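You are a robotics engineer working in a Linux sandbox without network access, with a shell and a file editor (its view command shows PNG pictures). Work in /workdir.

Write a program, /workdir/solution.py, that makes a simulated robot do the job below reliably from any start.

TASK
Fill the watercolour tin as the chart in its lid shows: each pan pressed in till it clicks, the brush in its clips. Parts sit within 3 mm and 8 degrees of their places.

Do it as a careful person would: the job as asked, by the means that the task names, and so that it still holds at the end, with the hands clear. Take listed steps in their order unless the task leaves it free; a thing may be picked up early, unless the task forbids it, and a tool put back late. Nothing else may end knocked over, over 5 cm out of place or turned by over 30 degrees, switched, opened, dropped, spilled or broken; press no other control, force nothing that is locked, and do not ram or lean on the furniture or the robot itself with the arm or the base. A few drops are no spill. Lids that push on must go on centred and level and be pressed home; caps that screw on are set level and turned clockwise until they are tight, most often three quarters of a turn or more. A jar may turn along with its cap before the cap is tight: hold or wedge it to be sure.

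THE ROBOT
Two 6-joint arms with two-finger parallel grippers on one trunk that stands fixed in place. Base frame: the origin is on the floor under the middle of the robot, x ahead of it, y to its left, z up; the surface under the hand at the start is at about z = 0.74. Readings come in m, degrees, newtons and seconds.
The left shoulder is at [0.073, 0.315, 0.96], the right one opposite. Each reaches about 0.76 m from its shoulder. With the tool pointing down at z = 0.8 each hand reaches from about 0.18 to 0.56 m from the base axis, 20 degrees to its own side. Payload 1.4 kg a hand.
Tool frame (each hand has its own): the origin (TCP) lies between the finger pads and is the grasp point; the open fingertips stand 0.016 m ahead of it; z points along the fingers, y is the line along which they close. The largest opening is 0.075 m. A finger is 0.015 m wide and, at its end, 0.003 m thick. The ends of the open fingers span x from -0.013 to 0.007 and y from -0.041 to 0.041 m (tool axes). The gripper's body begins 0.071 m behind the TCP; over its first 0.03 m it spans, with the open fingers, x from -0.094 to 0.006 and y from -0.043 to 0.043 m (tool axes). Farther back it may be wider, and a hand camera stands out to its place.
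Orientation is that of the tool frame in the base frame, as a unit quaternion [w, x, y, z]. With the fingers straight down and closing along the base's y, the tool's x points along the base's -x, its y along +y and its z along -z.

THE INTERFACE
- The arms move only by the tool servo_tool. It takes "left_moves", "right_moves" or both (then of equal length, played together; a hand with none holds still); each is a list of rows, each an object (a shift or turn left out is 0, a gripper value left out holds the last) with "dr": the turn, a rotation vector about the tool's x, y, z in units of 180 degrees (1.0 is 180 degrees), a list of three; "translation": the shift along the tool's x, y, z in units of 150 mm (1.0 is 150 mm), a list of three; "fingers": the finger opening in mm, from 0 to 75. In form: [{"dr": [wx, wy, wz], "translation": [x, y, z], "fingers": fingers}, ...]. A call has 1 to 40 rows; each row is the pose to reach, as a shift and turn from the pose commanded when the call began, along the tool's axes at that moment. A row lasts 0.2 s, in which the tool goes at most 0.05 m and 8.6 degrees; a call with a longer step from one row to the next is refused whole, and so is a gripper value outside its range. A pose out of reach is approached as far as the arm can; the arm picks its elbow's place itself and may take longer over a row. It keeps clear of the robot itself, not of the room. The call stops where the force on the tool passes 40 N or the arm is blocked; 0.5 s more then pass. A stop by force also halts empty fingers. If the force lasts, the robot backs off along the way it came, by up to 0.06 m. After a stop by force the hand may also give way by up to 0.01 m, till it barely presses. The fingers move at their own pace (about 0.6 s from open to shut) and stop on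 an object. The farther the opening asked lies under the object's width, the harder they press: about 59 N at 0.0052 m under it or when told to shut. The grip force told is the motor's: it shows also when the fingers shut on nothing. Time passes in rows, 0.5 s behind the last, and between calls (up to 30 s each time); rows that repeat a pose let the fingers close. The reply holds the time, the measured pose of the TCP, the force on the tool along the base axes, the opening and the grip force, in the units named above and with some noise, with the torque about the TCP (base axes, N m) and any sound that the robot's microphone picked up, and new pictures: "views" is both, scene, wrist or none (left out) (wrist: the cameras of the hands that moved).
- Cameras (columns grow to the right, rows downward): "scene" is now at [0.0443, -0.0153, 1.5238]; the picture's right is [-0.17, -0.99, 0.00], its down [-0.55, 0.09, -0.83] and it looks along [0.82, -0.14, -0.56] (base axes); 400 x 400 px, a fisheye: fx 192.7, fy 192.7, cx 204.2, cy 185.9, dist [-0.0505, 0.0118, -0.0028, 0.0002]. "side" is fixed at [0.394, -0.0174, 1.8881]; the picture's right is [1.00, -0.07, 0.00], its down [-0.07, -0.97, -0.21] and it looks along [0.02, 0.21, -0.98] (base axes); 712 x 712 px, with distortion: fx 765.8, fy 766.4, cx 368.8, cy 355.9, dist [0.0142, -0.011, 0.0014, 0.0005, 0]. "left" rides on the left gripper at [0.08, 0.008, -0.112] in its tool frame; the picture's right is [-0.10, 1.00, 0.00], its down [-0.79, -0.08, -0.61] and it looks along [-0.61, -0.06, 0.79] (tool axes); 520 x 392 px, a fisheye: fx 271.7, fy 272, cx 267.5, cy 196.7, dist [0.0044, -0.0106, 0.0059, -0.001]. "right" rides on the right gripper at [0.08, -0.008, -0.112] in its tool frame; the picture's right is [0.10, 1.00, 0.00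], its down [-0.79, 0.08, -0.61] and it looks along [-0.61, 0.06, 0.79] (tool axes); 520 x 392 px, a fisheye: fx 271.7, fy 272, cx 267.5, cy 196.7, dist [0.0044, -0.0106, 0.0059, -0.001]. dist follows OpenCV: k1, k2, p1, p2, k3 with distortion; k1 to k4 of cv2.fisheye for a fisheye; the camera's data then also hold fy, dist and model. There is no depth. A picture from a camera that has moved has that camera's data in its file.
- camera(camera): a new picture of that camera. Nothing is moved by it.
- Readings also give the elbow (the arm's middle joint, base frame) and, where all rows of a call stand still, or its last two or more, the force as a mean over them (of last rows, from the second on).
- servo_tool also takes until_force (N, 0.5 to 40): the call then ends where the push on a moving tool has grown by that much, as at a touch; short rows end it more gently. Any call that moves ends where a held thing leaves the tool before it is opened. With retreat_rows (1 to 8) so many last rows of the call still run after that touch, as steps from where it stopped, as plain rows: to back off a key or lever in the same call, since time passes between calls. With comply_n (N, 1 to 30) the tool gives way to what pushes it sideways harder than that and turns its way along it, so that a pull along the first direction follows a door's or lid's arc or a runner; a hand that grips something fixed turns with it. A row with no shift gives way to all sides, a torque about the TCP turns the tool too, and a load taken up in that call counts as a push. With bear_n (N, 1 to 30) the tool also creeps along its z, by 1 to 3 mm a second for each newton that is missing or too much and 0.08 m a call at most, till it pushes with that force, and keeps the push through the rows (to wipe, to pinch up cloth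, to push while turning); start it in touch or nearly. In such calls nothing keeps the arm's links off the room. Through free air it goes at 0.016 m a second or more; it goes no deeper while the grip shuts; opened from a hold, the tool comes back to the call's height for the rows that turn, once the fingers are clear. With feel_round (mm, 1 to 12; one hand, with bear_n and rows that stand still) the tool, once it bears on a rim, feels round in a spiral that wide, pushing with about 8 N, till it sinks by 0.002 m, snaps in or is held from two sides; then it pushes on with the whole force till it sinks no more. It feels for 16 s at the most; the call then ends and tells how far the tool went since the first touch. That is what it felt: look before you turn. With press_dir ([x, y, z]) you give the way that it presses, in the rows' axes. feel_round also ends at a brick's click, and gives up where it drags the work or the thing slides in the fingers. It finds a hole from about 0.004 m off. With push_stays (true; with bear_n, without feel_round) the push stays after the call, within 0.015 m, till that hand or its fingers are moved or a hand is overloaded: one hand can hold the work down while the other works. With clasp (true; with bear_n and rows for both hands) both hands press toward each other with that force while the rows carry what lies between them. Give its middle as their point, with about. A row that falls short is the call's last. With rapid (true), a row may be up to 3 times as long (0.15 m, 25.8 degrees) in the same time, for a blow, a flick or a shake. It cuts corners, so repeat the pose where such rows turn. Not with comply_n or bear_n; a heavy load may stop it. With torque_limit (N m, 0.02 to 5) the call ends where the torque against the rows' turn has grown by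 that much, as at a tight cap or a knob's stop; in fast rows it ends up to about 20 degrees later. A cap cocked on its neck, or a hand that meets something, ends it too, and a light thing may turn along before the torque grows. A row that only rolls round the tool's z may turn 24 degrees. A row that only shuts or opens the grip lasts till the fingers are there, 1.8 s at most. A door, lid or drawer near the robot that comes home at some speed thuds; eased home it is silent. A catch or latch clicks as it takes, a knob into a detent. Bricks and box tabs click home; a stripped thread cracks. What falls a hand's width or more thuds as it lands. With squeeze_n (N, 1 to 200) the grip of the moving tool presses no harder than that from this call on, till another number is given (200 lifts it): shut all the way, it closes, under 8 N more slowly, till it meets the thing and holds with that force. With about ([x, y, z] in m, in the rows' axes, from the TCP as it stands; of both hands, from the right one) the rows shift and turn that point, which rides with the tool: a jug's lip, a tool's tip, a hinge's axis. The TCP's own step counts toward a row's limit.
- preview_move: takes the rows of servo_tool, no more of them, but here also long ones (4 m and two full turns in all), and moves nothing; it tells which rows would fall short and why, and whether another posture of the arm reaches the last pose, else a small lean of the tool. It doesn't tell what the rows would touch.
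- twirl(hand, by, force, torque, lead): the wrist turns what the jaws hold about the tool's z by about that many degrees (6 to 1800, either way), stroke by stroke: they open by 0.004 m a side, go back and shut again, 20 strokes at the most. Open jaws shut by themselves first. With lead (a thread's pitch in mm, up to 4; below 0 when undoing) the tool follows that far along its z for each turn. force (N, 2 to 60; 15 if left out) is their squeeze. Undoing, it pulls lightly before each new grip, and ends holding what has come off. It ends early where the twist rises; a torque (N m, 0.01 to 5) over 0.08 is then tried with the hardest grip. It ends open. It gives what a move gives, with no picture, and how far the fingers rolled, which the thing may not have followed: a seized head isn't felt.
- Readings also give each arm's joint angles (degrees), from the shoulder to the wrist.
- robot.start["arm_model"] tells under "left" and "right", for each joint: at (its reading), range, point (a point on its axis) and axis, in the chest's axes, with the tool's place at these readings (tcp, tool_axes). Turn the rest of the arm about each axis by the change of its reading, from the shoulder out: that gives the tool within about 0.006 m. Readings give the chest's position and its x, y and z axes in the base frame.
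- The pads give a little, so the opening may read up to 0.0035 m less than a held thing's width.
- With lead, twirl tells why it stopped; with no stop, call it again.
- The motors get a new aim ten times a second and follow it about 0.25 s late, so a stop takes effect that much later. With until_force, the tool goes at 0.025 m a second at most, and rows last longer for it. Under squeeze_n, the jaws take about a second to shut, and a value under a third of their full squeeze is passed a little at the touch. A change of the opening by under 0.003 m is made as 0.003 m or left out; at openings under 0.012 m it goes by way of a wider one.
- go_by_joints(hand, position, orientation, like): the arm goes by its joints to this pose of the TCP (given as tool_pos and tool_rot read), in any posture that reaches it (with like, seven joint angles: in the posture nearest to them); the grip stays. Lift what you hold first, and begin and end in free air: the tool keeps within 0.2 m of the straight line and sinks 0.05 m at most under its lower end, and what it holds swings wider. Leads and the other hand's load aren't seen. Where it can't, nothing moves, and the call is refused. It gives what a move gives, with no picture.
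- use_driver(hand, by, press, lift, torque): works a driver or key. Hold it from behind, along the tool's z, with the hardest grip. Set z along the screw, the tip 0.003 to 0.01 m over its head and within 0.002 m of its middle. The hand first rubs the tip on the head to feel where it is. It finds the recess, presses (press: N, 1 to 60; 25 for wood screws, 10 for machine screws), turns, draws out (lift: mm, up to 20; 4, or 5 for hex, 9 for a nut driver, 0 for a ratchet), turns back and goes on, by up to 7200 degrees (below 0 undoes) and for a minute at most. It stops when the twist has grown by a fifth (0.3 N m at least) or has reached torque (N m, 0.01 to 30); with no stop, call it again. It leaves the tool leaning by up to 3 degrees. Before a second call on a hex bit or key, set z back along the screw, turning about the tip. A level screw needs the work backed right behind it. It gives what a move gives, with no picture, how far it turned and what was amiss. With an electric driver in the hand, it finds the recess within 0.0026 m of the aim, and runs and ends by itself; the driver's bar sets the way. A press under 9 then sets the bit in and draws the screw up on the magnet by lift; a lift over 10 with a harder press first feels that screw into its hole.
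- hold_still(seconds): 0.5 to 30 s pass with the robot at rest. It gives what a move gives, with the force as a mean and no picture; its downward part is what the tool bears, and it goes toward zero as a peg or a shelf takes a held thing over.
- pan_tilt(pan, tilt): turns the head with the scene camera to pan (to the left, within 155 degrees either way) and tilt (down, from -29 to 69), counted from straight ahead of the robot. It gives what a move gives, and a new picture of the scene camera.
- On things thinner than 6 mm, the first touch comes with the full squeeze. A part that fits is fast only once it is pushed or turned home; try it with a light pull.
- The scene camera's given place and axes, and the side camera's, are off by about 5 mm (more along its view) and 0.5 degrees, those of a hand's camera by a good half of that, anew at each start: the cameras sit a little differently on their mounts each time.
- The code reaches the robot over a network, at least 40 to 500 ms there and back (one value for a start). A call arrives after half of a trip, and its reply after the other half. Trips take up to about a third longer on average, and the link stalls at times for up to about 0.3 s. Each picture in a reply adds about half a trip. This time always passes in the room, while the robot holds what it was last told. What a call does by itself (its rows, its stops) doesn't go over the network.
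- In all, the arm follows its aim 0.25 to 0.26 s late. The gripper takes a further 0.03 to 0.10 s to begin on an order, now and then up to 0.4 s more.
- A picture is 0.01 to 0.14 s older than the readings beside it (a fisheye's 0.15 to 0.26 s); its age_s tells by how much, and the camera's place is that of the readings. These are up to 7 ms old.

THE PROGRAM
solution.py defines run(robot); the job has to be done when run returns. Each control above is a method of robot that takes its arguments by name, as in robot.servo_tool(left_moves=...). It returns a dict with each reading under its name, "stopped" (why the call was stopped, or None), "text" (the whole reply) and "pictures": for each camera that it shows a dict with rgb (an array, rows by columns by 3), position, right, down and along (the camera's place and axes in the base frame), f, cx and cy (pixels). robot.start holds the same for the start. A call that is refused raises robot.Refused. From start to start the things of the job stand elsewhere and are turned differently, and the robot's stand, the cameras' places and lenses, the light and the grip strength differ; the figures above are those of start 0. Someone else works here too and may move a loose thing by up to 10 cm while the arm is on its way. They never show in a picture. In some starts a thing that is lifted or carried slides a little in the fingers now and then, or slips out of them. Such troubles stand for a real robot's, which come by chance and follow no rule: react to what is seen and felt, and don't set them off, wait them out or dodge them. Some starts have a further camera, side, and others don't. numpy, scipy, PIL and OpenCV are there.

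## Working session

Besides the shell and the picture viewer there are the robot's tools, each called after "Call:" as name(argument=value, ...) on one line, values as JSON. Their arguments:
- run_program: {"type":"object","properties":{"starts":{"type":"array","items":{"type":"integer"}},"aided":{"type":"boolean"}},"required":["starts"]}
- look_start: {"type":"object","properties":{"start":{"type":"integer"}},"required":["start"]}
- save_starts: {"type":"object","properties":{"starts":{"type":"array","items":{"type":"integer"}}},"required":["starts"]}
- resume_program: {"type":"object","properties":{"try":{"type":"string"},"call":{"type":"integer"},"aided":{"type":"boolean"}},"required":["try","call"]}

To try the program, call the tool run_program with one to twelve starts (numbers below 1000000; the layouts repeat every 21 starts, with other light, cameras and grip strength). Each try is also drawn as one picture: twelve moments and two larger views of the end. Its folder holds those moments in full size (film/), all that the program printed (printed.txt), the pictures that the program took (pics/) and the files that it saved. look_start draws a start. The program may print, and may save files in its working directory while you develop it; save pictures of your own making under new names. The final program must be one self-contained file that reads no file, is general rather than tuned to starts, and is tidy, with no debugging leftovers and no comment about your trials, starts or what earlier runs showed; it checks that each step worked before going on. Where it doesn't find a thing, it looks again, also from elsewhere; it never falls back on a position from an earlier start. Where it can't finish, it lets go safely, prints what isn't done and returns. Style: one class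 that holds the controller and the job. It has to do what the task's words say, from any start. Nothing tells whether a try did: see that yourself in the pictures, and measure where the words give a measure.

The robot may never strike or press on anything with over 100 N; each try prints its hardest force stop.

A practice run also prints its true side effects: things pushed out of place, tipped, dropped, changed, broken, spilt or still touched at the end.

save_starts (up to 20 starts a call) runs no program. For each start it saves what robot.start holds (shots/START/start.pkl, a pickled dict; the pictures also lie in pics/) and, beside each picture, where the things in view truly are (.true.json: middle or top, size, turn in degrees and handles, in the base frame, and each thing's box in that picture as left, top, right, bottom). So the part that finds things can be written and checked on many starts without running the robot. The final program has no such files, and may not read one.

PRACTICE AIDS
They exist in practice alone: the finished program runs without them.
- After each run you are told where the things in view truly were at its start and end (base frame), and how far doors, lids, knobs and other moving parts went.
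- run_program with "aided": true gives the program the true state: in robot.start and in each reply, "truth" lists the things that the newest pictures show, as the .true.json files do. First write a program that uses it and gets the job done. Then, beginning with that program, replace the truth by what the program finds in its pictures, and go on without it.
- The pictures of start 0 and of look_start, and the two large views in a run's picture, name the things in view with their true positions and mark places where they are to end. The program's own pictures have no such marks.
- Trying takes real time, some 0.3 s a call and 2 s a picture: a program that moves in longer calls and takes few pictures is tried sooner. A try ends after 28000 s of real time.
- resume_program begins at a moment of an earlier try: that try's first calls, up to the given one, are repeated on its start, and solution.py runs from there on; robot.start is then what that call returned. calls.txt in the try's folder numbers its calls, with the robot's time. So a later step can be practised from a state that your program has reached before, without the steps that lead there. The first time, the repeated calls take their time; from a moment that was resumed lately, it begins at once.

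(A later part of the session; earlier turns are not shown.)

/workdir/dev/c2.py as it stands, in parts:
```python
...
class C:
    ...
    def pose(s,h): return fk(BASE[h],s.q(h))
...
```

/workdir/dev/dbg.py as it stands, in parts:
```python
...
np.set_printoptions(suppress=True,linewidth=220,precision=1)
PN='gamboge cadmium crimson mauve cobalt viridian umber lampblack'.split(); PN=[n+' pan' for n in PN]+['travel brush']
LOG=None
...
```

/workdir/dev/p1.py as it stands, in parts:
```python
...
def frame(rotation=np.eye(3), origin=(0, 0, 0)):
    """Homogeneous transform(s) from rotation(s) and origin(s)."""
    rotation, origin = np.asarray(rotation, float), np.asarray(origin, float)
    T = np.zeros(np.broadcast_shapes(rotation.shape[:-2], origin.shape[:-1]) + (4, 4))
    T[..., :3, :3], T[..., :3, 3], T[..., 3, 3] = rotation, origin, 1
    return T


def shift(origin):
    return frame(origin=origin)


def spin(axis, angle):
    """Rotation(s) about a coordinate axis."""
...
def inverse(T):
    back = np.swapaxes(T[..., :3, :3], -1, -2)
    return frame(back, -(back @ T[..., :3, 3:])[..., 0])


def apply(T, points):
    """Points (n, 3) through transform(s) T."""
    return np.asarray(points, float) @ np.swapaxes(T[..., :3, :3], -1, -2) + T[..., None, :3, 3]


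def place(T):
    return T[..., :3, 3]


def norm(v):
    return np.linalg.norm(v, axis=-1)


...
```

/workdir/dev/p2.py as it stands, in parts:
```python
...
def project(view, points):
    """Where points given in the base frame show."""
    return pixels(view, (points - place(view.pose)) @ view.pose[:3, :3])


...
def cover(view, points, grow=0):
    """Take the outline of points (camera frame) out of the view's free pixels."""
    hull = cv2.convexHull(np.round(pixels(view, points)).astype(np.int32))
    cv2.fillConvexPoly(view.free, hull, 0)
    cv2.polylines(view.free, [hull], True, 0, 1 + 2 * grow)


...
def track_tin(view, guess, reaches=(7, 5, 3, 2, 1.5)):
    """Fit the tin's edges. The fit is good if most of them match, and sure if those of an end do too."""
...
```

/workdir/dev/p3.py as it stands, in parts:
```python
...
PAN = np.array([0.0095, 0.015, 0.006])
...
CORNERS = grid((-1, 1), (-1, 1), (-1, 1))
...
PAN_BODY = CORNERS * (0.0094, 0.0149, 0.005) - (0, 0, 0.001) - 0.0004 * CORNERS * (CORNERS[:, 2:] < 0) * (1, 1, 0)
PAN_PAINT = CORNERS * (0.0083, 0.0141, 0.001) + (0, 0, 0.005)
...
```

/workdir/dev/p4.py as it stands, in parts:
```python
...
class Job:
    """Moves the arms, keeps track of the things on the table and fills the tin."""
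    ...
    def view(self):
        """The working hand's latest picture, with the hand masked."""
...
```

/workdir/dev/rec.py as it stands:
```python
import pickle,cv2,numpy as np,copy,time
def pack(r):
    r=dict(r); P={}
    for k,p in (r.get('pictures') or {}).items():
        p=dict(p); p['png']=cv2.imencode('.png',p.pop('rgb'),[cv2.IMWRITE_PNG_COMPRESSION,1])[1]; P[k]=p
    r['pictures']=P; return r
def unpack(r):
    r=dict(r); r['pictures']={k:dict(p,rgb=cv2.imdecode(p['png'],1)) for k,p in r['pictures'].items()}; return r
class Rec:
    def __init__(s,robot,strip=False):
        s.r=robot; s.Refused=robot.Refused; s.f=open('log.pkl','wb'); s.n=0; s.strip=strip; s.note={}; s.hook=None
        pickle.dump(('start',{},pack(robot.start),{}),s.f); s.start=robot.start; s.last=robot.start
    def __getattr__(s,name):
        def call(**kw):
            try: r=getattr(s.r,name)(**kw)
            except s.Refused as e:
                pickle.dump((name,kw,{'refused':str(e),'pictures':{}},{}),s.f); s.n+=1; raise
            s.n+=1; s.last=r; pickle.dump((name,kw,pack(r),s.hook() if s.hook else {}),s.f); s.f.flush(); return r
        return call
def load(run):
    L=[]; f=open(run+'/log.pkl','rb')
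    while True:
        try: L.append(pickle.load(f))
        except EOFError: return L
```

```bash
cd /workdir; cat > dev/a2.py <<'E'
import pickle,sys,numpy as np,itertools
np.set_printoptions(suppress=True,linewidth=220,precision=2,sign=' ')
O=[pickle.load(open(f+'/e1.pkl','rb')) for f in sys.argv[1:]]
for key,g in itertools.groupby(range(len(O[0])),lambda i:(O[0][i][0],O[0][i][1])):
    g=list(g); line=str(key).ljust(32)
    for o in O:
        E=np.array([o[i][3] for i in g]); s=np.array([o[i][2] for i in g])
        for k in key[0]:
            a,b=E[s>0,k],E[s<0,k]; line+=' q%d %5.2f/%5.2f sd %.2f'%(k,a.mean(),b.mean(),np.sqrt((a.var(ddof=1)+b.var(ddof=1))/2))
        line+=' oth %.2f |'%np.abs(np.delete(E,key[0],1)).max()
    print(line)
E
python dev/a2.py runs/021_start*
```

```text
([3, 4, 5], ('ramp', 1, 1))      q3  0.15/-0.17 sd 0.24 q4 -0.29/ 0.26 sd 0.11 q5 -0.14/ 0.09 sd 0.10 oth 0.12 | q3  0.10/ 0.32 sd 0.20 q4 -0.16/ 0.18 sd 0.09 q5 -0.09/ 0.10 sd 0.05 oth 0.18 |
([3, 4, 5], ('ramp', 2, 1))      q3 -0.25/ 0.12 sd 0.23 q4 -0.25/ 0.26 sd 0.10 q5 -0.08/ 0.22 sd 0.08 oth 0.07 | q3 -0.36/-0.15 sd 0.28 q4 -0.27/ 0.21 sd 0.17 q5 -0.26/ 0.10 sd 0.11 oth 0.73 |
([3, 4, 5], ('ramp', 2, 2))      q3 -0.00/-0.09 sd 0.23 q4 -0.29/ 0.19 sd 0.07 q5 -0.17/ 0.07 sd 0.10 oth 0.09 | q3 -0.02/ 0.08 sd 0.12 q4 -0.23/ 0.28 sd 0.08 q5 -0.09/ 0.21 sd 0.10 oth 0.16 |
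([3, 4, 5], ('ramp', 2, 5))      q3  0.23/-0.15 sd 0.13 q4 -0.22/ 0.23 sd 0.13 q5 -0.05/ 0.07 sd 0.06 oth 0.09 | q3 -0.13/ 0.34 sd 0.30 q4 -0.16/ 0.14 sd 0.14 q5 -0.14/ 0.11 sd 0.08 oth 0.08 |
([3, 4, 5], ('ramp', 1, 5))      q3  0.26/ 0.00 sd 0.11 q4 -0.29/ 0.34 sd 0.07 q5 -0.18/ 0.21 sd 0.07 oth 0.08 | q3 -0.07/-0.06 sd 0.18 q4 -0.13/ 0.16 sd 0.14 q5 -0.10/ 0.09 sd 0.12 oth 0.10 |
([3, 4, 5], ('ramp', 1, 12))     q3  0.24/ 0.03 sd 0.24 q4 -0.13/ 0.34 sd 0.19 q5 -0.01/ 0.21 sd 0.15 oth 0.16 | q3  0.02/ 0.10 sd 0.24 q4 -0.21/ 0.29 sd 0.11 q5 -0.09/ 0.05 sd 0.20 oth 0.15 |
([3, 4, 5], ('ramp', 3.5, 2))    q3  0.12/ 0.03 sd 0.24 q4 -0.31/ 0.43 sd 0.12 q5 -0.12/ 0.24 sd 0.10 oth 0.12 | q3  0.16/ 0.13 sd 0.26 q4 -0.19/ 0.38 sd 0.16 q5 -0.08/ 0.15 sd 0.23 oth 0.21 |
([3, 4, 5], ('dith', 1.5, 10))   q3  0.06/-0.04 sd 0.11 q4  0.13/ 0.10 sd 0.08 q5  0.08/ 0.13 sd 0.15 oth 0.08 | q3  0.04/ 0.07 sd 0.29 q4 -0.06/ 0.06 sd 0.06 q5  0.06/ 0.07 sd 0.14 oth 0.32 |
([3, 4, 5], ('dith', 1.0, 20))   q3 -0.10/-0.08 sd 0.15 q4  0.00/ 0.00 sd 0.08 q5  0.07/ 0.00 sd 0.03 oth 0.21 | q3  0.10/ 0.29 sd 0.16 q4 -0.02/ 0.04 sd 0.08 q5 -0.02/-0.06 sd 0.11 oth 0.27 |
([0, 2], ('ramp', 1, 1))         q0 -0.08/ 0.09 sd 0.06 q2  0.46/ 0.86 sd 0.18 oth 0.12 | q0  0.01/-0.13 sd 0.09 q2 -0.00/ 0.22 sd 0.30 oth 0.03 |
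([0, 2], ('ramp', 2, 1))         q0  0.01/-0.07 sd 0.06 q2  0.30/ 0.41 sd 0.21 oth 0.14 | q0  0.20/-0.11 sd 0.17 q2  0.56/ 0.39 sd 0.50 oth 0.04 |
([0, 2], ('ramp', 2, 2))         q0 -0.04/ 0.07 sd 0.05 q2  0.38/ 0.51 sd 0.38 oth 0.14 | q0  0.15/-0.04 sd 0.11 q2  0.16/ 0.21 sd 0.32 oth 0.04 |
([0, 2], ('ramp', 2, 5))         q0 -0.11/ 0.01 sd 0.05 q2  0.56/ 0.24 sd 0.35 oth 0.14 | q0  0.08/ 0.02 sd 0.04 q2  0.23/-0.25 sd 0.23 oth 0.04 |
([0, 2], ('ramp', 1, 5))         q0 -0.10/ 0.06 sd 0.02 q2  0.53/ 0.28 sd 0.12 oth 0.13 | q0 -0.06/-0.02 sd 0.04 q2  0.34/-0.15 sd 0.20 oth 0.04 |
([0, 2], ('ramp', 1, 12))        q0 -0.15/ 0.04 sd 0.05 q2  0.35/ 0.34 sd 0.10 oth 0.03 | q0  0.02/ 0.01 sd 0.12 q2  0.20/-0.03 sd 0.10 oth 0.03 |
([0, 2], ('ramp', 3.5, 2))       q0  0.09/-0.01 sd 0.15 q2  0.26/ 0.35 sd 0.28 oth 0.10 | q0  0.22/-0.08 sd 0.12 q2  0.39/ 0.46 sd 0.52 oth 0.07 |
([0, 2], ('dith', 1.5, 10))      q0 -0.06/ 0.05 sd 0.10 q2  0.42/ 0.13 sd 0.14 oth 0.14 | q0  0.07/ 0.02 sd 0.14 q2  0.19/ 0.09 sd 0.53 oth 0.05 |
([0, 2], ('dith', 1.0, 20))      q0 -0.11/-0.02 sd 0.06 q2  0.68/ 0.26 sd 0.18 oth 0.11 | q0 -0.05/-0.06 sd 0.09 q2  0.06/ 0.23 sd 0.40 oth 0.08 |
([1], ('ramp', 1, 1))            q1  0.09/-0.03 sd 0.20 oth 0.47 | q1 -0.07/ 0.08 sd 0.16 oth 0.10 |
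([1], ('ramp', 2, 1))            q1 -0.14/ 0.01 sd 0.16 oth 0.12 | q1 -0.17/ 0.35 sd 0.28 oth 0.33 |
([1], ('ramp', 2, 2))            q1 -0.06/ 0.39 sd 0.15 oth 0.17 | q1 -0.17/ 0.32 sd 0.28 oth 0.11 |
([1], ('ramp', 2, 5))            q1 -0.25/ 0.08 sd 0.25 oth 0.38 | q1 -0.11/ 0.37 sd 0.18 oth 0.13 |
([1], ('ramp', 1, 5))            q1 -0.05/ 0.21 sd 0.09 oth 0.29 | q1  0.02/ 0.21 sd 0.14 oth 0.19 |
([1], ('ramp', 1, 12))           q1 -0.07/ 0.21 sd 0.08 oth 0.16 | q1  0.03/ 0.11 sd 0.10 oth 0.22 |
([1], ('ramp', 3.5, 2))          q1 -0.27/-0.13 sd 0.08 oth 0.18 | q1  0.03/ 0.45 sd 0.31 oth 0.15 |
([1], ('dith', 1.5, 10))         q1 -0.04/ 0.01 sd 0.11 oth 0.54 | q1 -0.09/-0.07 sd 0.25 oth 0.64 |
([1], ('dith', 1.0, 20))         q1  0.06/ 0.13 sd 0.11 oth 0.32 | q1  0.18/ 0.05 sd 0.25 oth 0.74 |
```

```bash
cd /workdir; cat dev/data.py | head -60; cat > dev/show.py <<'E'
import sys; sys.path.insert(0,'/workdir/dev')
import rec,cv2,numpy as np
def pic(L,n):
    r=rec.unpack(L[n][2]); return next(iter(r['pictures'].values()))['rgb']
def sheet(ims,cols,name='m1.png'):
    while len(ims)%cols: ims.append(np.zeros_like(ims[0]))
    cv2.imwrite('/workdir/dev/'+name,np.vstack([np.hstack(ims[i:i+cols]) for i in range(0,len(ims),cols)])[...,::-1])
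if __name__=='__main__':
    L=rec.load('/workdir/runs/'+sys.argv[1]); ims=[]; mode=sys.argv[2]
    for n in map(int,sys.argv[3:]):
        im=pic(L,n)
        if mode=='z': im=cv2.resize(im[110:280,170:370],None,fx=2,fy=2,interpolation=cv2.INTER_CUBIC)
        im=np.ascontiguousarray(im); cv2.putText(im,str(n),(3,14),0,.5,(255,0,255),1); ims.append(im)
    sheet(ims,3)
E
python dev/show.py 020_start29 z 28 29 30 52 100 102 83 43 69
```

```text
import sys,glob; sys.path.insert(0,'/workdir/dev')
from p2 import *
import rec,pickle
np.set_printoptions(suppress=True,linewidth=220,precision=2)
JJ=[0,1,3,4,5,6]; BASE={h:shift(np.add(SHOULDER[h],(0,0,.96))) for h in SHOULDER}
def joints(r,h):
    q=np.radians((np.array(r[h+'_joint angles'])[JJ]-JOINT_ZERO)*JOINT_SIGN[h]); Jv=jacobian(BASE[h],q)
    return q+Jv.T@np.linalg.solve(Jv@Jv.T+np.eye(3)*.25**2,r[h+'_tool_pos']-place(forward(BASE[h],q)))
def given(p):
    U,_,V=np.linalg.svd(np.array([p['right'],p['down'],p['along']],float).T); return frame(U@V,p['position'])
def tinpose(t): return shift([*t['centre'][:2],TABLE])@spin(2,t['yaw']*DEG)
def shots(run,tags=None):
    L=rec.load(run); T={}; out=[]; qp={}
    for i,(n,kw,r,x) in enumerate(L):
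        T={**T,**{t['name']:t for t in r.get('truth',[])}}
        for h,p in r['pictures'].items():
            if h=='side' or (tags and x.get('tag') not in tags): continue
            p=dict(p,rgb=cv2.imdecode(p['png'],1)); v=make_view(p,given(p)); v.h=h; v.i=i; v.tag=x.get('tag'); v.T=T; v.r=r; v.run=run; v.pic=p
            if h!='scene':
                v.q=joints(r,h); v.gap=r[h+'_finger_gap']; v.pose=forward(BASE[h],v.q)@CAMERA_MOUNT[h]; cover_hand(v,CAMERA_MOUNT[h],v.gap)
                v.lag=x['qc'][h]-v.q if h in x.get('qc',{}) else None
            out.append(v)
    return out
def draw(v,pts,col=(0,255,255),im=None,s=1):
    im=cv2.resize(v.rgb,None,fx=s,fy=s,interpolation=cv2.INTER_CUBIC) if im is None else im
    for u in project(v,np.array(pts)): cv2.circle(im,tuple(np.round((u+.5)*s-.5).astype(int).tolist()),0 if s<2 else 1,col,-1)
    return im
def montage(ims,cols,out='dev/m1.png'):
    H=max(i.shape[0] for i in ims);W=max(i.shape[1] for i in ims)
    ims=[cv2.copyMakeBorder(i,0,H-i.shape[0],0,W-i.shape[1],cv2.BORDER_CONSTANT) for i in ims]
    while len(ims)%cols: ims.append(np.zeros_like(ims[0]))
    cv2.imwrite(out,np.vstack([np.hstack(ims[i:i+cols]) for i in range(0,len(ims),cols)])[...,::-1])
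RUNS=sorted(glob.glob('/workdir/runs/016_*'))
def calibrated(run,tags=None):
    M=pickle.load(open('/workdir/dev/mounts.pkl','rb')); g,P=pickle.load(open('/workdir/dev/offs.pkl','rb')); V=shots(run,tags)
    for v in V:
        if v.h=='scene': continue
        p=P[run,v.h]; S=np.clip(v.lag/DEG/np.array([.4,1.3,.8,1,.8,.8]),-1,1)
        v.tool=forward(BASE[v.h]@twist(np.r_[p[6:8]*DEG,0,p[8:]*1e-3]),v.q+(p[:6]+g*S)*DEG); v.pose=v.tool@M[run,v.h]
        v.free=make_view(v.pic,v.pose).free; cover_hand(v,M[run,v.h],v.gap)
    return V
def truepose(t): return shift(t['centre'])@spin(2,t['yaw']*DEG)
```

View /workdir/dev/m1.png

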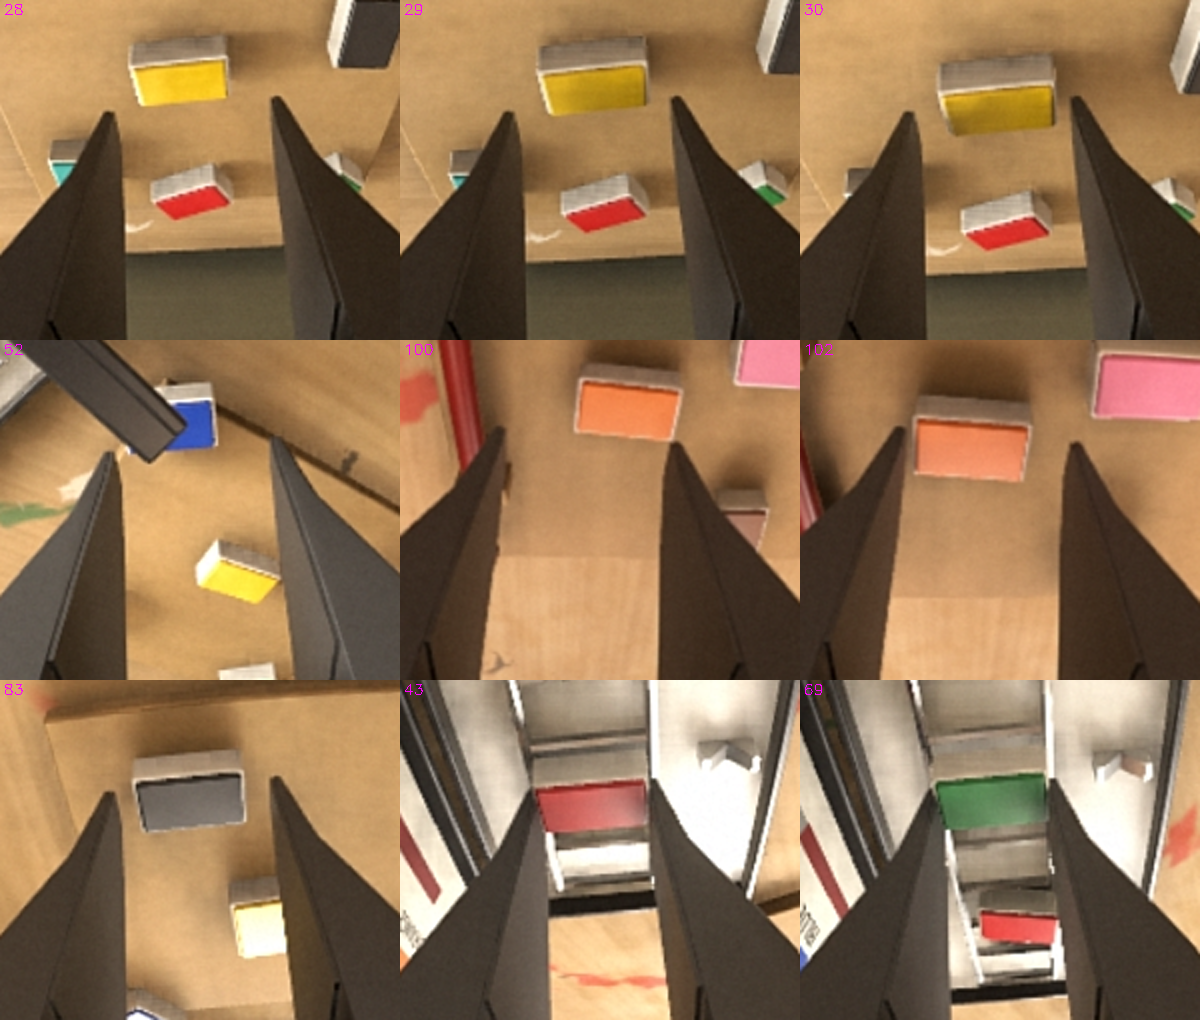

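```bash
cd /workdir; cat > dev/tr.py <<'E'
import sys; sys.path.insert(0,'/workdir/dev')
from p4 import *
import rec
np.set_printoptions(suppress=True,linewidth=220,precision=1,sign=' ')
L=rec.load('/workdir/runs/'+sys.argv[1]); a,b=map(int,sys.argv[2:4]); T={}; last=''
for n in range(min(b,len(L))):
    T.update({t['name']:t for t in L[n][2].get('truth',[])})
    if n<a or 'watercolour tin' not in T: continue
    w=T['watercolour tin']; W=shift([*w['centre'][:2],TABLE])@spin(2,w['yaw']*DEG); line='tin %s %d'%(w['centre'],w['yaw'])
    for key in sys.argv[4:]:
        t=[v for k,v in T.items() if key in k and 'board' not in k][0]; line+=' | %s %s y%d t%d'%(key,apply(inverse(W),[t['centre']])[0]*1e3,(t['yaw']-w['yaw']+90)%180-90,t['tilt'])
    if line!=last: print(n,L[n][3].get('tag'),line)
    last=line
E
python dev/tr.py 020_start29 64 140 viridian crimson; python dev/show.py 020_start29 z 86 87 92 135 136 141; grep -n "brush" -A32 runs/020_start29/dbg.txt | grep -A32 "FETCH travel" | head -40 | cut -c1-130
```

```text
64 deliver tin [0.425, -0.067, 0.746] 71 | viridian [ 35.6  16.5  34. ] y0 t0 | crimson [-33.9   3.1  13. ] y-3 t9
65 deliver tin [0.425, -0.067, 0.746] 71 | viridian [ 33.1   8.2  17. ] y0 t1 | crimson [-33.9   3.1  13. ] y-3 t9
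66 deliver tin [0.425, -0.067, 0.746] 71 | viridian [ 32.8   9.2  18. ] y0 t1 | crimson [-33.9   3.1  13. ] y-3 t9
67 deliver tin [0.425, -0.067, 0.746] 71 | viridian [ 35.9  12.4  18. ] y1 t1 | crimson [-33.9   3.1  13. ] y-3 t9
68 deliver tin [0.425, -0.067, 0.746] 71 | viridian [ 34.7   9.8  19. ] y1 t1 | crimson [-33.9   3.1  13. ] y-3 t9
69 deliver tin [0.425, -0.067, 0.746] 71 | viridian [ 33.4   7.3  19. ] y0 t1 | crimson [-33.9   3.1  13. ] y-3 t9
70 deliver tin [0.425, -0.067, 0.746] 71 | viridian [ 32.2   4.7  16. ] y0 t1 | crimson [-33.9   3.1  13. ] y-3 t9
71 press tin [0.425, -0.067, 0.746] 71 | viridian [ 33.2   5.1  15. ] y0 t1 | crimson [-33.9   3.1  13. ] y-3 t9
72 press tin [0.425, -0.067, 0.746] 71 | viridian [ 32.2   4.7  15. ] y0 t1 | crimson [-33.9   3.1  13. ] y-3 t9
74 press tin [0.425, -0.067, 0.746] 71 | viridian [ 32.2   4.7  15. ] y0 t2 | crimson [-34.2   4.1  13. ] y-2 t9
76 after tin [0.425, -0.067, 0.746] 71 | viridian [ 32.8   6.   13. ] y0 t8 | crimson [-34.2   4.1  13. ] y-2 t9
87 deliver tin [0.424, -0.067, 0.746] 72 | viridian [ 33.2   4.5  13. ] y0 t9 | crimson [-32.9   4.   13. ] y-3 t9
89 deliver tin [0.424, -0.067, 0.746] 72 | viridian [ 32.9   5.4  13. ] y0 t8 | crimson [-32.9   4.   13. ] y-3 t9
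92 deliver tin [0.424, -0.067, 0.746] 72 | viridian [ 32.9   5.4  13. ] y0 t8 | crimson [-34.1   4.7  13. ] y-3 t9
93 deliver tin [0.423, -0.068, 0.746] 72 | viridian [ 32.9   5.4  13. ] y0 t8 | crimson [-32.9   4.   13. ] y-2 t9
95 press tin [0.424, -0.068, 0.746] 72 | viridian [ 32.6   6.4  13. ] y0 t8 | crimson [-33.2   5.   13. ] y-2 t9
96 press tin [0.424, -0.068, 0.746] 72 | viridian [ 33.6   6.7  13. ] y0 t8 | crimson [-33.2   5.   13. ] y-2 t9
98 fetch tin [0.423, -0.067, 0.746] 72 | viridian [ 32.9   5.4  13. ] y0 t8 | crimson [-33.8   3.7  13. ] y-2 t9
125 after tin [0.423, -0.067, 0.746] 72 | viridian [ 32.9   5.4  13. ] y0 t8 | crimson [-33.8   3.7  14. ] y-1 t9
126 fetch tin [0.423, -0.068, 0.746] 72 | viridian [ 55.1   8.4  11. ] y0 t180 | crimson [-32.9   4.   13. ] y0 t9
410:304 FETCH travel brush t=918
411-304   plan right final 3.0 pitch -0 w 9 [ 40.1  48.5  -1.5 -60.1 -16.1  33.2]
412-305   plan right final 3.0 pitch -0 w 9 [ 40.1  48.5  -1.5 -60.1 -16.1  33.2]
413-306   meas err [ 1.1 -0.7 -0.8] tilt 0/16 rel [-0.9  5.4 44.6] 
414-307   step 12 [1.7 1.  0. ] [ 1.8 -0.1  0.1] 
415-307   meas err [ 1.2  0.5 -0.2] tilt 0/16 rel [ 1.3 -3.9 23.8] 
416-308   step 0 [ 3.1 -0.9  0.7] [ 1.8  0.1 -0.1] 
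417-308   meas err [ 1.5 -0.1 -0.4] tilt 0/16 rel [ 1.6 -2.8 13.4] 
418-309   step 0 [0.2 0.8 0.2] [1.2 0.1 0.1] 
419-309   meas err [ 1.1  0.9 -0.3] tilt 0/16 rel [ 1.2 -0.6 12.9] 
420-310   held [ 1.2  0.  12.9] gap 0.006
421-310   plan right final 3.0 pitch 0 w 9 [ 39.8  48.9  -2.6 -58.8 -15.1  33.3]
422-311   plan right final 3.0 pitch 0 w 9 [ 39.8  48.7  -2.2 -59.  -15.1  33.3]
423-313   step 8 [ 1.6  0.9 -0.3] [-0.6 -0.2 -0. ] true [ 3.2 -2.6  7. ] yaw 0 tilt 48
424-314   step 8 [-2.3 -2.2  0.5] [0.3 0.7 0.2] true [-2.1  0.9  7. ] yaw 0 tilt 47
425-315   step 8 [ 0.3  0.6 -0.7] [ 0.2 -0.2  0.2] true [ 1.4 -0.1  6. ] yaw 0 tilt 47
426-316   step 8 [-0.5  0.5 -0.4] [0.2 0.1 0.1] true [0.1 0.6 7. ] yaw 0 tilt 47
427-317   step 1 [2.1 1.5 1.9] [-0.2 -0.3 -0.3] 
428-318    F [-1.8, -0.4, 9.3] press 0.7646
429-319    F [-0.3, 1.1, 15.0] press 0.7631
430-320    F [-3.0, -1.8, 19.4] press 0.7617
431-321    F [-1.1, 0.3, 24.0] press 0.7595
432-322    F [-0.3, 0.3, 4.1] press 0.7665
433:323   left travel brush
434-324   tin moved [-6.8  0.9  0. ]
435-324   stock [ 390.5 -116.3  997.1] []
436-325   stock [ 380.4 -122.8  990.7] []
437-326   stock [ 448.2 -141.1  972. ] []
438-327   stock [ 259.2 -132.4  993.7] []
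439-328   stock [353.8 -11.1 979.6] []
440-329   stock [ 471.1 -147.2  993.1] ['yel(610,10)']
441-330   stock [388.7 -26.9 994.1] []
442-331   stock [ 370.5 -257.7  993.1] []
```

View /workdir/dev/m1.png

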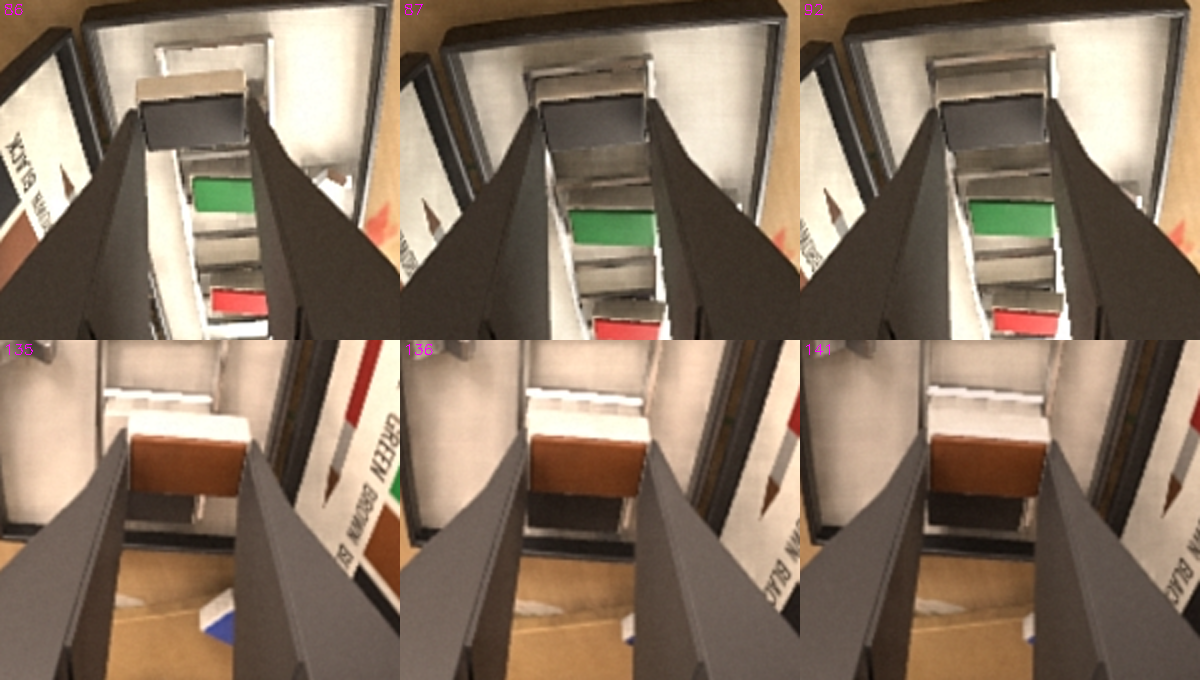

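```bash
cd /workdir; python dev/tr.py 020_start29 312 326 brush; grep -c heard runs/020_start*/dbg.txt; grep heard runs/020_start*/dbg.txt; python dev/show.py 020_start29 z 306 309 312 316 324 329; grep -v "plan\| F \[\|meas\|stock" runs/020_start30/dbg.txt | head -120 | cut -c1-110
```

```text
312 deliver tin [0.423, -0.067, 0.746] 72 | brush [ -9.3 -23.   32. ] y0 t46
313 deliver tin [0.423, -0.067, 0.746] 72 | brush [  3.2 -32.6  18. ] y0 t48
314 deliver tin [0.423, -0.067, 0.746] 72 | brush [ -2.1 -29.1  18. ] y0 t47
315 deliver tin [0.423, -0.067, 0.746] 72 | brush [  1.4 -30.1  17. ] y0 t47
316 deliver tin [0.423, -0.067, 0.746] 72 | brush [  0.1 -29.4  18. ] y0 t47
317 deliver tin [0.423, -0.067, 0.746] 72 | brush [  2.9 -31.6  14. ] y0 t48
318 press tin [0.423, -0.067, 0.746] 72 | brush [  2.6 -30.7  13. ] y0 t48
319 press tin [0.423, -0.067, 0.746] 72 | brush [  2.6 -30.7  12. ] y0 t47
320 press tin [0.423, -0.067, 0.746] 72 | brush [  2.6 -30.7  12. ] y0 t48
322 press tin [0.424, -0.067, 0.746] 72 | brush [  2.3 -29.7  13. ] y0 t48
323 after tin [0.424, -0.067, 0.746] 72 | brush [  2.3 -29.7  13. ] y0 t47
324 after tin [0.419, -0.066, 0.746] 72 | brush [  2.3 -29.7  12. ] y0 t17
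runs/020_start29/dbg.txt:2
runs/020_start30/dbg.txt:3
runs/020_start29/dbg.txt: 95    heard snap
runs/020_start29/dbg.txt:123    heard snap
runs/020_start30/dbg.txt:113    heard snap
runs/020_start30/dbg.txt:139    heard snap
runs/020_start30/dbg.txt:302    heard thud
 10   tin moved [7.6 7.1 0. ]
 37 edge 0.633 tin [432.  -69.3  96.4] chart [0 1 2 3 4 5 6 7] 9.653960713402416 cpu 19
 37 left [ 0.3  0.8  0.1  0.6 -0.4  0.4 -0.  -0.9  0.   1.8  0.   0.3]
 37 right [-0.7  0.7  0.5 -0.4  2.8 -1.5 -0.1 -0.9 -0.   1.5 -4.4  2.3]
 37 pur5:30(553,-331) blu5:27(419,73) bro6:22(494,-311) pin5:29(518,-250) tur4:29(518,89) ora3:15(464,-253) ye
 37 FETCH cadmium pan t=164
 40   step 12 [ 1.7 -0.7  0.2] [-1.2 -1.3 -0.1] 
 41   step 0 [ 0.7 -0.2  1. ] [-0.7 -0.4 -0.1] 
 42   step 0 [-2.8 -0.7  1. ] [ 0.1  0.7 -0.1] 
 43   step 0 [2.7 0.5 0.6] [-0.8 -0.4 -0. ] 
 44   step 0 [-0.6  0.2 -1.2] [-0.2  0.  -0.1] 
 45   held [ 1.6  0.  15.5] gap 0.0289
 47   no tin False
 48   step 8 [0.8 1.3 0.7] [1.1 0.3 0.1] true [ 2.5 -1.  11. ] yaw 1 tilt 2
 49   step 8 [-4.2 -1.3 -0.4] [-0.3 -0.6 -0. ] true [-0.1  3.3  9. ] yaw 1 tilt 1
 50   step 8 [ 0.6 -0.4 -0.2] [ 1.1 -0.5 -0. ] true [0.6 0.2 9. ] yaw 1 tilt 1
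 51   step 1 [3.2 1.3 2.2] [ 1.3 -0.4  0.1] 
 57   left cadmium pan
 57 FETCH mauve pan t=216
 60   step 12 [ 0.9 -1.3 -0.7] [-0.2 -0.2  0.2] 
 61   step 0 [2.9 0.2 2.1] [ 0.3 -0.7 -0. ] 
 62   step 0 [0.2 1.3 2.1] [ 0.9 -0.4 -0.3] 
 63   step 0 [-1.  -0.5 -2.1] [1.  0.  0.1] 
 64   step 0 [-2.9 -0.1 -1.6] [0.7 0.4 0. ] 
 65   held [ 0.2  0.  15.5] gap 0.0289
 67   tin moved [3.4 2.8 0. ]
 68   step 8 [2.9 2.2 2.2] [-1.6 -1.   0.2] true [ 1.2 -6.5 10. ] yaw 0 tilt 4
 69   step 8 [-0.2  1.   1.1] [-0.6 -0.8 -0.1] true [-1.2 -0.2  9. ] yaw 0 tilt 2
 70   step 1 [0.3 0.2 1.5] [-0.3 -1.1 -0.3] 
 76   left mauve pan
 76 FETCH umber pan t=266
 79   step 12 [ 1.3 -1.1  1. ] [-0.9  0.5 -0.2] 
 80   step 0 [3.1 1.1 1.6] [-1.1  0.2  0.1] 
 81   step 0 [-2.1 -0.8  1.5] [-0.7 -1.2 -0.1] 
 82   step 0 [ 0.7  0.4 -0.4] [-1.2 -1.   0. ] 
 83   step 0 [-3.6 -0.6 -3.8] [ 0.2 -0.7 -0. ] 
 84   held [-1.2  0.  12.7] gap 0.0289
 87   step 8 [ 1.3  3.  -0.1] [ 1.4 -0.2  0.3] true [ 5.7 -4.8  7. ] yaw -1 tilt 2
 88   step 8 [ 0.2 -0.5  0.2] [ 0.7 -0.2 -0.1] true [ 2.2 -0.4  7. ] yaw -1 tilt 1
 89   step 1 [2.6 2.6 3.8] [ 1.4  0.1 -0. ] 
 95   left umber pan
 95 FETCH gamboge pan t=317
 99   step 12 [-2.7  1.8 -1.6] [0.4 0.4 0.1] 
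100   step 0 [-0.9 -0.8  0.3] [-0.   0.4 -0.1] 
101   held [ 6.   0.  17.8] gap 0.0286
104   step 8 [-3.   3.7 -2.7] [-0.6  0.6  0.1] true [2.7 2.3 4. ] yaw 0 tilt 1
105   step 8 [ 1.6 -2.3  0.7] [ 0.5 -1.1 -0.1] true [-1.7 -1.2  8. ] yaw 0 tilt 1
105   no tin False
106   step 8 [ 2.  -2.4  1.9] [ 0.6 -0.8  0.2] true [-2.8 -2.1 10. ] yaw 0 tilt 1
107   step 8 [-0.1  1.5  0.3] [-0.2  0.2  0.2] true [1.6 1.4 9. ] yaw 0 tilt 1
108   step 8 [ 3.5 -4.   7.8] [ 0.5 -1.1  0.1] true [-4.9 -2.9 17. ] yaw 0 tilt 1
109   step 8 [ 0.2  0.3 -2.1] [-0.  -0.3  0.1] true [0.5 0.5 6. ] yaw 0 tilt 0
110   step 1 [-0.   0.9 -0.9] [-0.1 -0.1 -0. ] 
113    heard snap
115   DONE gamboge pan
115 FETCH crimson pan t=374
118   step 12 [ 2.3 -1.7  2.5] [-1.3  0.6 -0.1] 
119   step 0 [ 2.3 -1.   2.2] [-0.7 -0.1 -0.2] 
120   step 0 [2.6 0.5 2.4] [-0.6 -0.5 -0.2] 
120 Trying again: a pan is not where it was
120 RECOVER
122 FETCH cobalt pan t=397
125   step 12 [0.2 0.7 1.7] [ 0.3 -0.4  0.4] 
126   step 0 [ 0.5 -0.3  0.2] [ 0.8 -0.2  0. ] 
127   held [ 3.1  0.  17.2] gap 0.0286
129   no tin False
130   step 8 [-1.3  2.  -1.5] [0.4 0.1 0.3] true [2.  2.4 6. ] yaw 0 tilt 1
130   no tin False
131   step 8 [-1.6  1.3 -0.5] [ 0.3  0.1 -0.3] true [2.  2.4 7. ] yaw 0 tilt 1
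132   step 8 [-2.1  1.9 -2.9] [-0.3  0.5 -0.1] true [2.  2.4 5. ] yaw 0 tilt 1
133   step 8 [-0.8  1.4 -1.7] [-0.2  0.2  0.1] true [0.9 1.5 5. ] yaw 0 tilt 1
134   step 8 [-0.1  1.  -1.9] [ 0.2  0.3 -0.3] true [0.8 0.5 5. ] yaw 0 tilt 0
135   step 8 [-0.5  0.3 -1.2] [-0.1  0.   0.2] true [-0.2  0.6  7. ] yaw 0 tilt 1
136   step 1 [-0.8  1.  -1.6] [ 0.1  0.6 -0.1] 
139    heard snap
141   DONE cobalt pan
141 FETCH viridian pan t=446
144   step 12 [-2.2  0.3 -0.3] [ 0.1 -0.5  0.1] 
145   step 0 [ 3.3 -0.6  2.7] [-1.3 -0.1  0.2] 
146   step 0 [ 0.5  0.3 -0.3] [-0.4 -0.3  0.2] 
147   held [ 1.5  0.  16.8] gap 0.0289
150   step 8 [-1.3  0.9  0.7] [-0.1  0.1 -0. ] true [-0.  -0.9  9. ] yaw -1 tilt 2
151   step 1 [ 1.7 -2.8  3.3] [-0.5  0.9 -0.1] 
157   left viridian pan
157 FETCH lampblack pan t=487
158 Trying again: a pan is not where it was
158 RECOVER
160 FETCH crimson pan t=504
161 Trying again: a pan is not where it was
161 RECOVER
163 FETCH cadmium pan t=536
163 Trying again: there is no way to take the thing to its place
163 RECOVER
165 FETCH cadmium pan t=539
165 Trying again: there is no way to take the thing to its place
165 RECOVER
167 FETCH cadmium pan t=543
167 Trying again: there is no way to take the thing to its place
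167 RECOVER
169 FETCH cadmium pan t=546
169 Trying again: there is no way to take the thing to its place
169 RECOVER
171 FETCH cadmium pan t=549
171 Trying again: there is no way to take the thing to its place
171 RECOVER
173 FETCH cadmium pan t=552
173 Trying again: there is no way to take the thing to its place
173 RECOVER
177 FETCH umber pan t=565
178 Trying again: a pan is not where it was
178 RECOVER
182 FETCH lampblack pan t=583
184 Trying again: a pan is not where it was
184 RECOVER
186 FETCH crimson pan t=604
187 Trying again: a pan is not where it was
187 RECOVER
189 FETCH lampblack pan t=618
190 Trying again: a pan is not where it was
190 RECOVER
```

View /workdir/dev/m1.png

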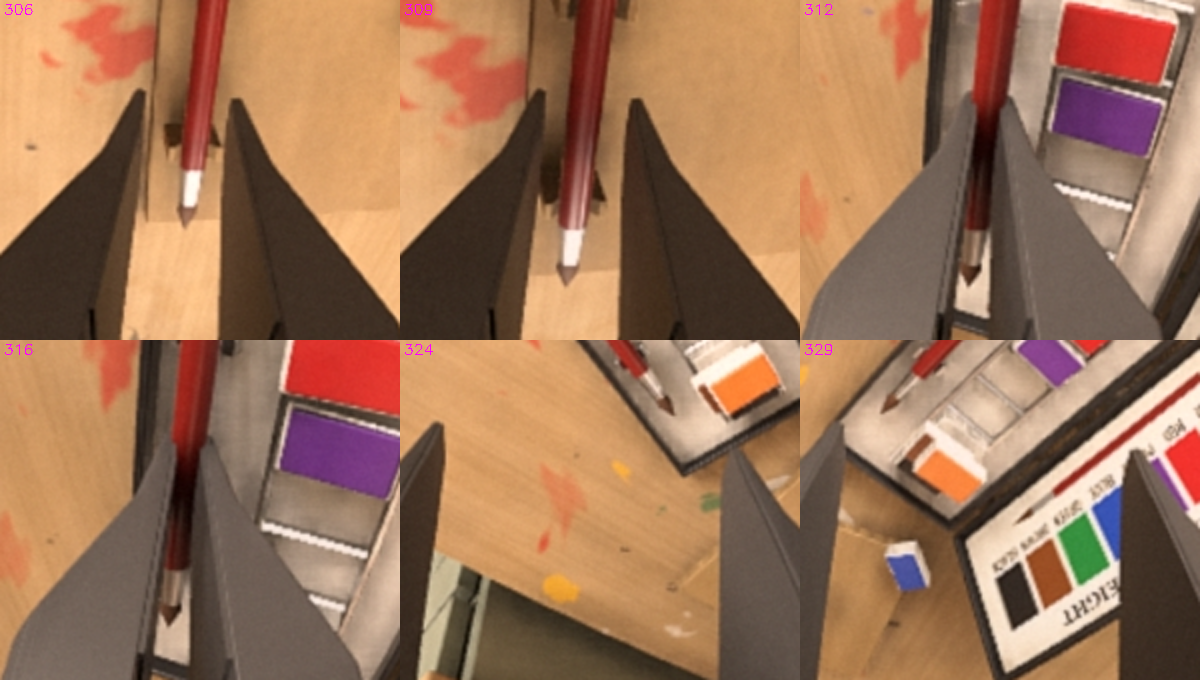

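```bash
cd /workdir; cat > dev/rl.py <<'E'
import sys,glob; sys.path.insert(0,'/workdir/dev')
from p4 import *
import rec,pickle
from show import sheet
np.set_printoptions(suppress=True,linewidth=220,precision=1,sign=' ')
PN=[n+' pan' for n in 'gamboge cadmium crimson mauve cobalt viridian umber lampblack'.split()]+['travel brush']
def tinpose(t): return shift([*t['centre'][:2],TABLE])@spin(2,t['yaw']*DEG)
def replay(run,want=lambda x:True):
    """yield (n, job, view, note, truth) for each hand picture"""
    L=rec.load(run); T={}
    class R: start=L[0][2]
    j=Job(R)
    for n,(name,kw,r,x) in enumerate(L[:-1]):
        T={**T,**{t['name']:t for t in r.get('truth',[])}}
        if not x or x.get('hand') not in r['pictures'] or not want(x): continue
        y=L[n+1][3]
        if not y: continue
        j.reply=rec.unpack(r); j.hand=x['hand']; j.aim=y['qc']; j.state=y['state']; j.mount=y['mount']; j.seated=x['seated']
        yield n,j,j.view(),x,T
def overlay(v,pts,s=3,box=(110,230,190,350),col=(0,255,255)):
    im=cv2.resize(v.rgb,None,fx=s,fy=s,interpolation=cv2.INTER_CUBIC)
    for u in project(v,np.array(pts)): cv2.circle(im,tuple(np.round((u+.5)*s-.5).astype(int).tolist()),1,col,-1)
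    return np.ascontiguousarray(im[box[0]*s:box[1]*s,box[2]*s:box[3]*s])
E
cat > dev/t8.py <<'E'
from rl import *
D=[]
for run in sorted(glob.glob('/workdir/runs/020_*')):
    G={}
    for n,j,v,x,T in replay(run,lambda x:x['held'] is not None and x['slot']<8):
        tool=j.tool(j.hand); t=T[PN[x['slot']]]
        if norm(place(tool@x['held'])-t['centre'])>.01: continue
        free=v.free.copy(); cover(v,apply(inverse(v.pose)@tool@x['held'],CORNERS*(PAN+.002)),1)
        f=track_tin(v,j.tin); v.free=free; del v.odds
        rel=inverse(tinpose(T['watercolour tin']))@shift(t['centre'])
        tr=place(inverse(tool)@f.pose@rel) if f.good and t['centre'][2]<.785 else None
        G.setdefault(x['held'].tobytes(),[]).append(SimpleNamespace(n=n,v=v,tool=tool,held=x['held'],true=tr,slot=x['slot'],run=run[-2:]))
    for g in G.values():
        tr=np.array([s.true for s in g if s.true is not None])
        if len(tr):
            print(run[-2:],g[0].n,PN[g[0].slot],len(tr),'true',tr.mean(0)*1e3,'sd',tr.std(0)*1e3,'prior err',(place(g[0].held)-tr.mean(0))*1e3)
            for s in g: s.true=tr.mean(0)
            D.append(g)
pickle.dump(D,open('/workdir/dev/inhand.pkl','wb'))
E
cd dev; python t8.py; cat > t9.py <<'E'
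from rl import *
D=pickle.load(open('inhand.pkl','rb')); ims=[]
for g in D:
    s=g[-1]; P=s.tool@frame(s.held[:3,:3],s.true)
    ims.append(overlay(s.v,np.vstack([apply(P,PAN_PAINT),apply(P,PAN_BODY)]),4,(120,195,215,320)))
sheet(ims[:12],3)
E
python t9.py
```

```text
29 41 crimson pan 2 true [  2.8   1.6  16.1] sd [ 0.   0.1  0.3] prior err [ 0.3 -1.6  0.4]
29 63 viridian pan 6 true [  4.4   0.4  16.6] sd [ 0.4  1.   0.2] prior err [-0.6 -0.4  0.4]
29 85 lampblack pan 7 true [  1.2   0.1  21.3] sd [ 0.3  0.4  0.2] prior err [ 1.2 -0.1 -4.2]
29 113 mauve pan 7 true [ 1.5 -0.  19.7] sd [ 0.6  0.8  0.3] prior err [ 0.   0.  -0.5]
29 134 umber pan 7 true [ 0.7 -0.  14.5] sd [ 0.5  0.5  0.1] prior err [-0.1  0.   0.4]
30 46 cadmium pan 4 true [  2.4   1.   13.7] sd [ 0.7  1.1  0.3] prior err [-0.8 -1.   1.8]
30 66 mauve pan 3 true [ 1.3 -1.1 15.3] sd [ 0.3  1.6  0.2] prior err [-1.1  1.1  0.1]
30 85 umber pan 3 true [-4.  -1.2 13.9] sd [ 0.7  1.   0.5] prior err [ 2.8  1.2 -1.2]
30 102 gamboge pan 6 true [ 4.9 -0.2 16.5] sd [ 1.1  0.7  0.7] prior err [ 1.   0.2  1.3]
30 128 cobalt pan 7 true [ 2.8 -0.1 18.2] sd [ 0.9  0.8  1.3] prior err [ 0.3  0.1 -1. ]
30 148 viridian pan 2 true [  0.6   0.9  16. ] sd [ 0.9  0.2  0.4] prior err [ 1.  -0.9  0.8]
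```

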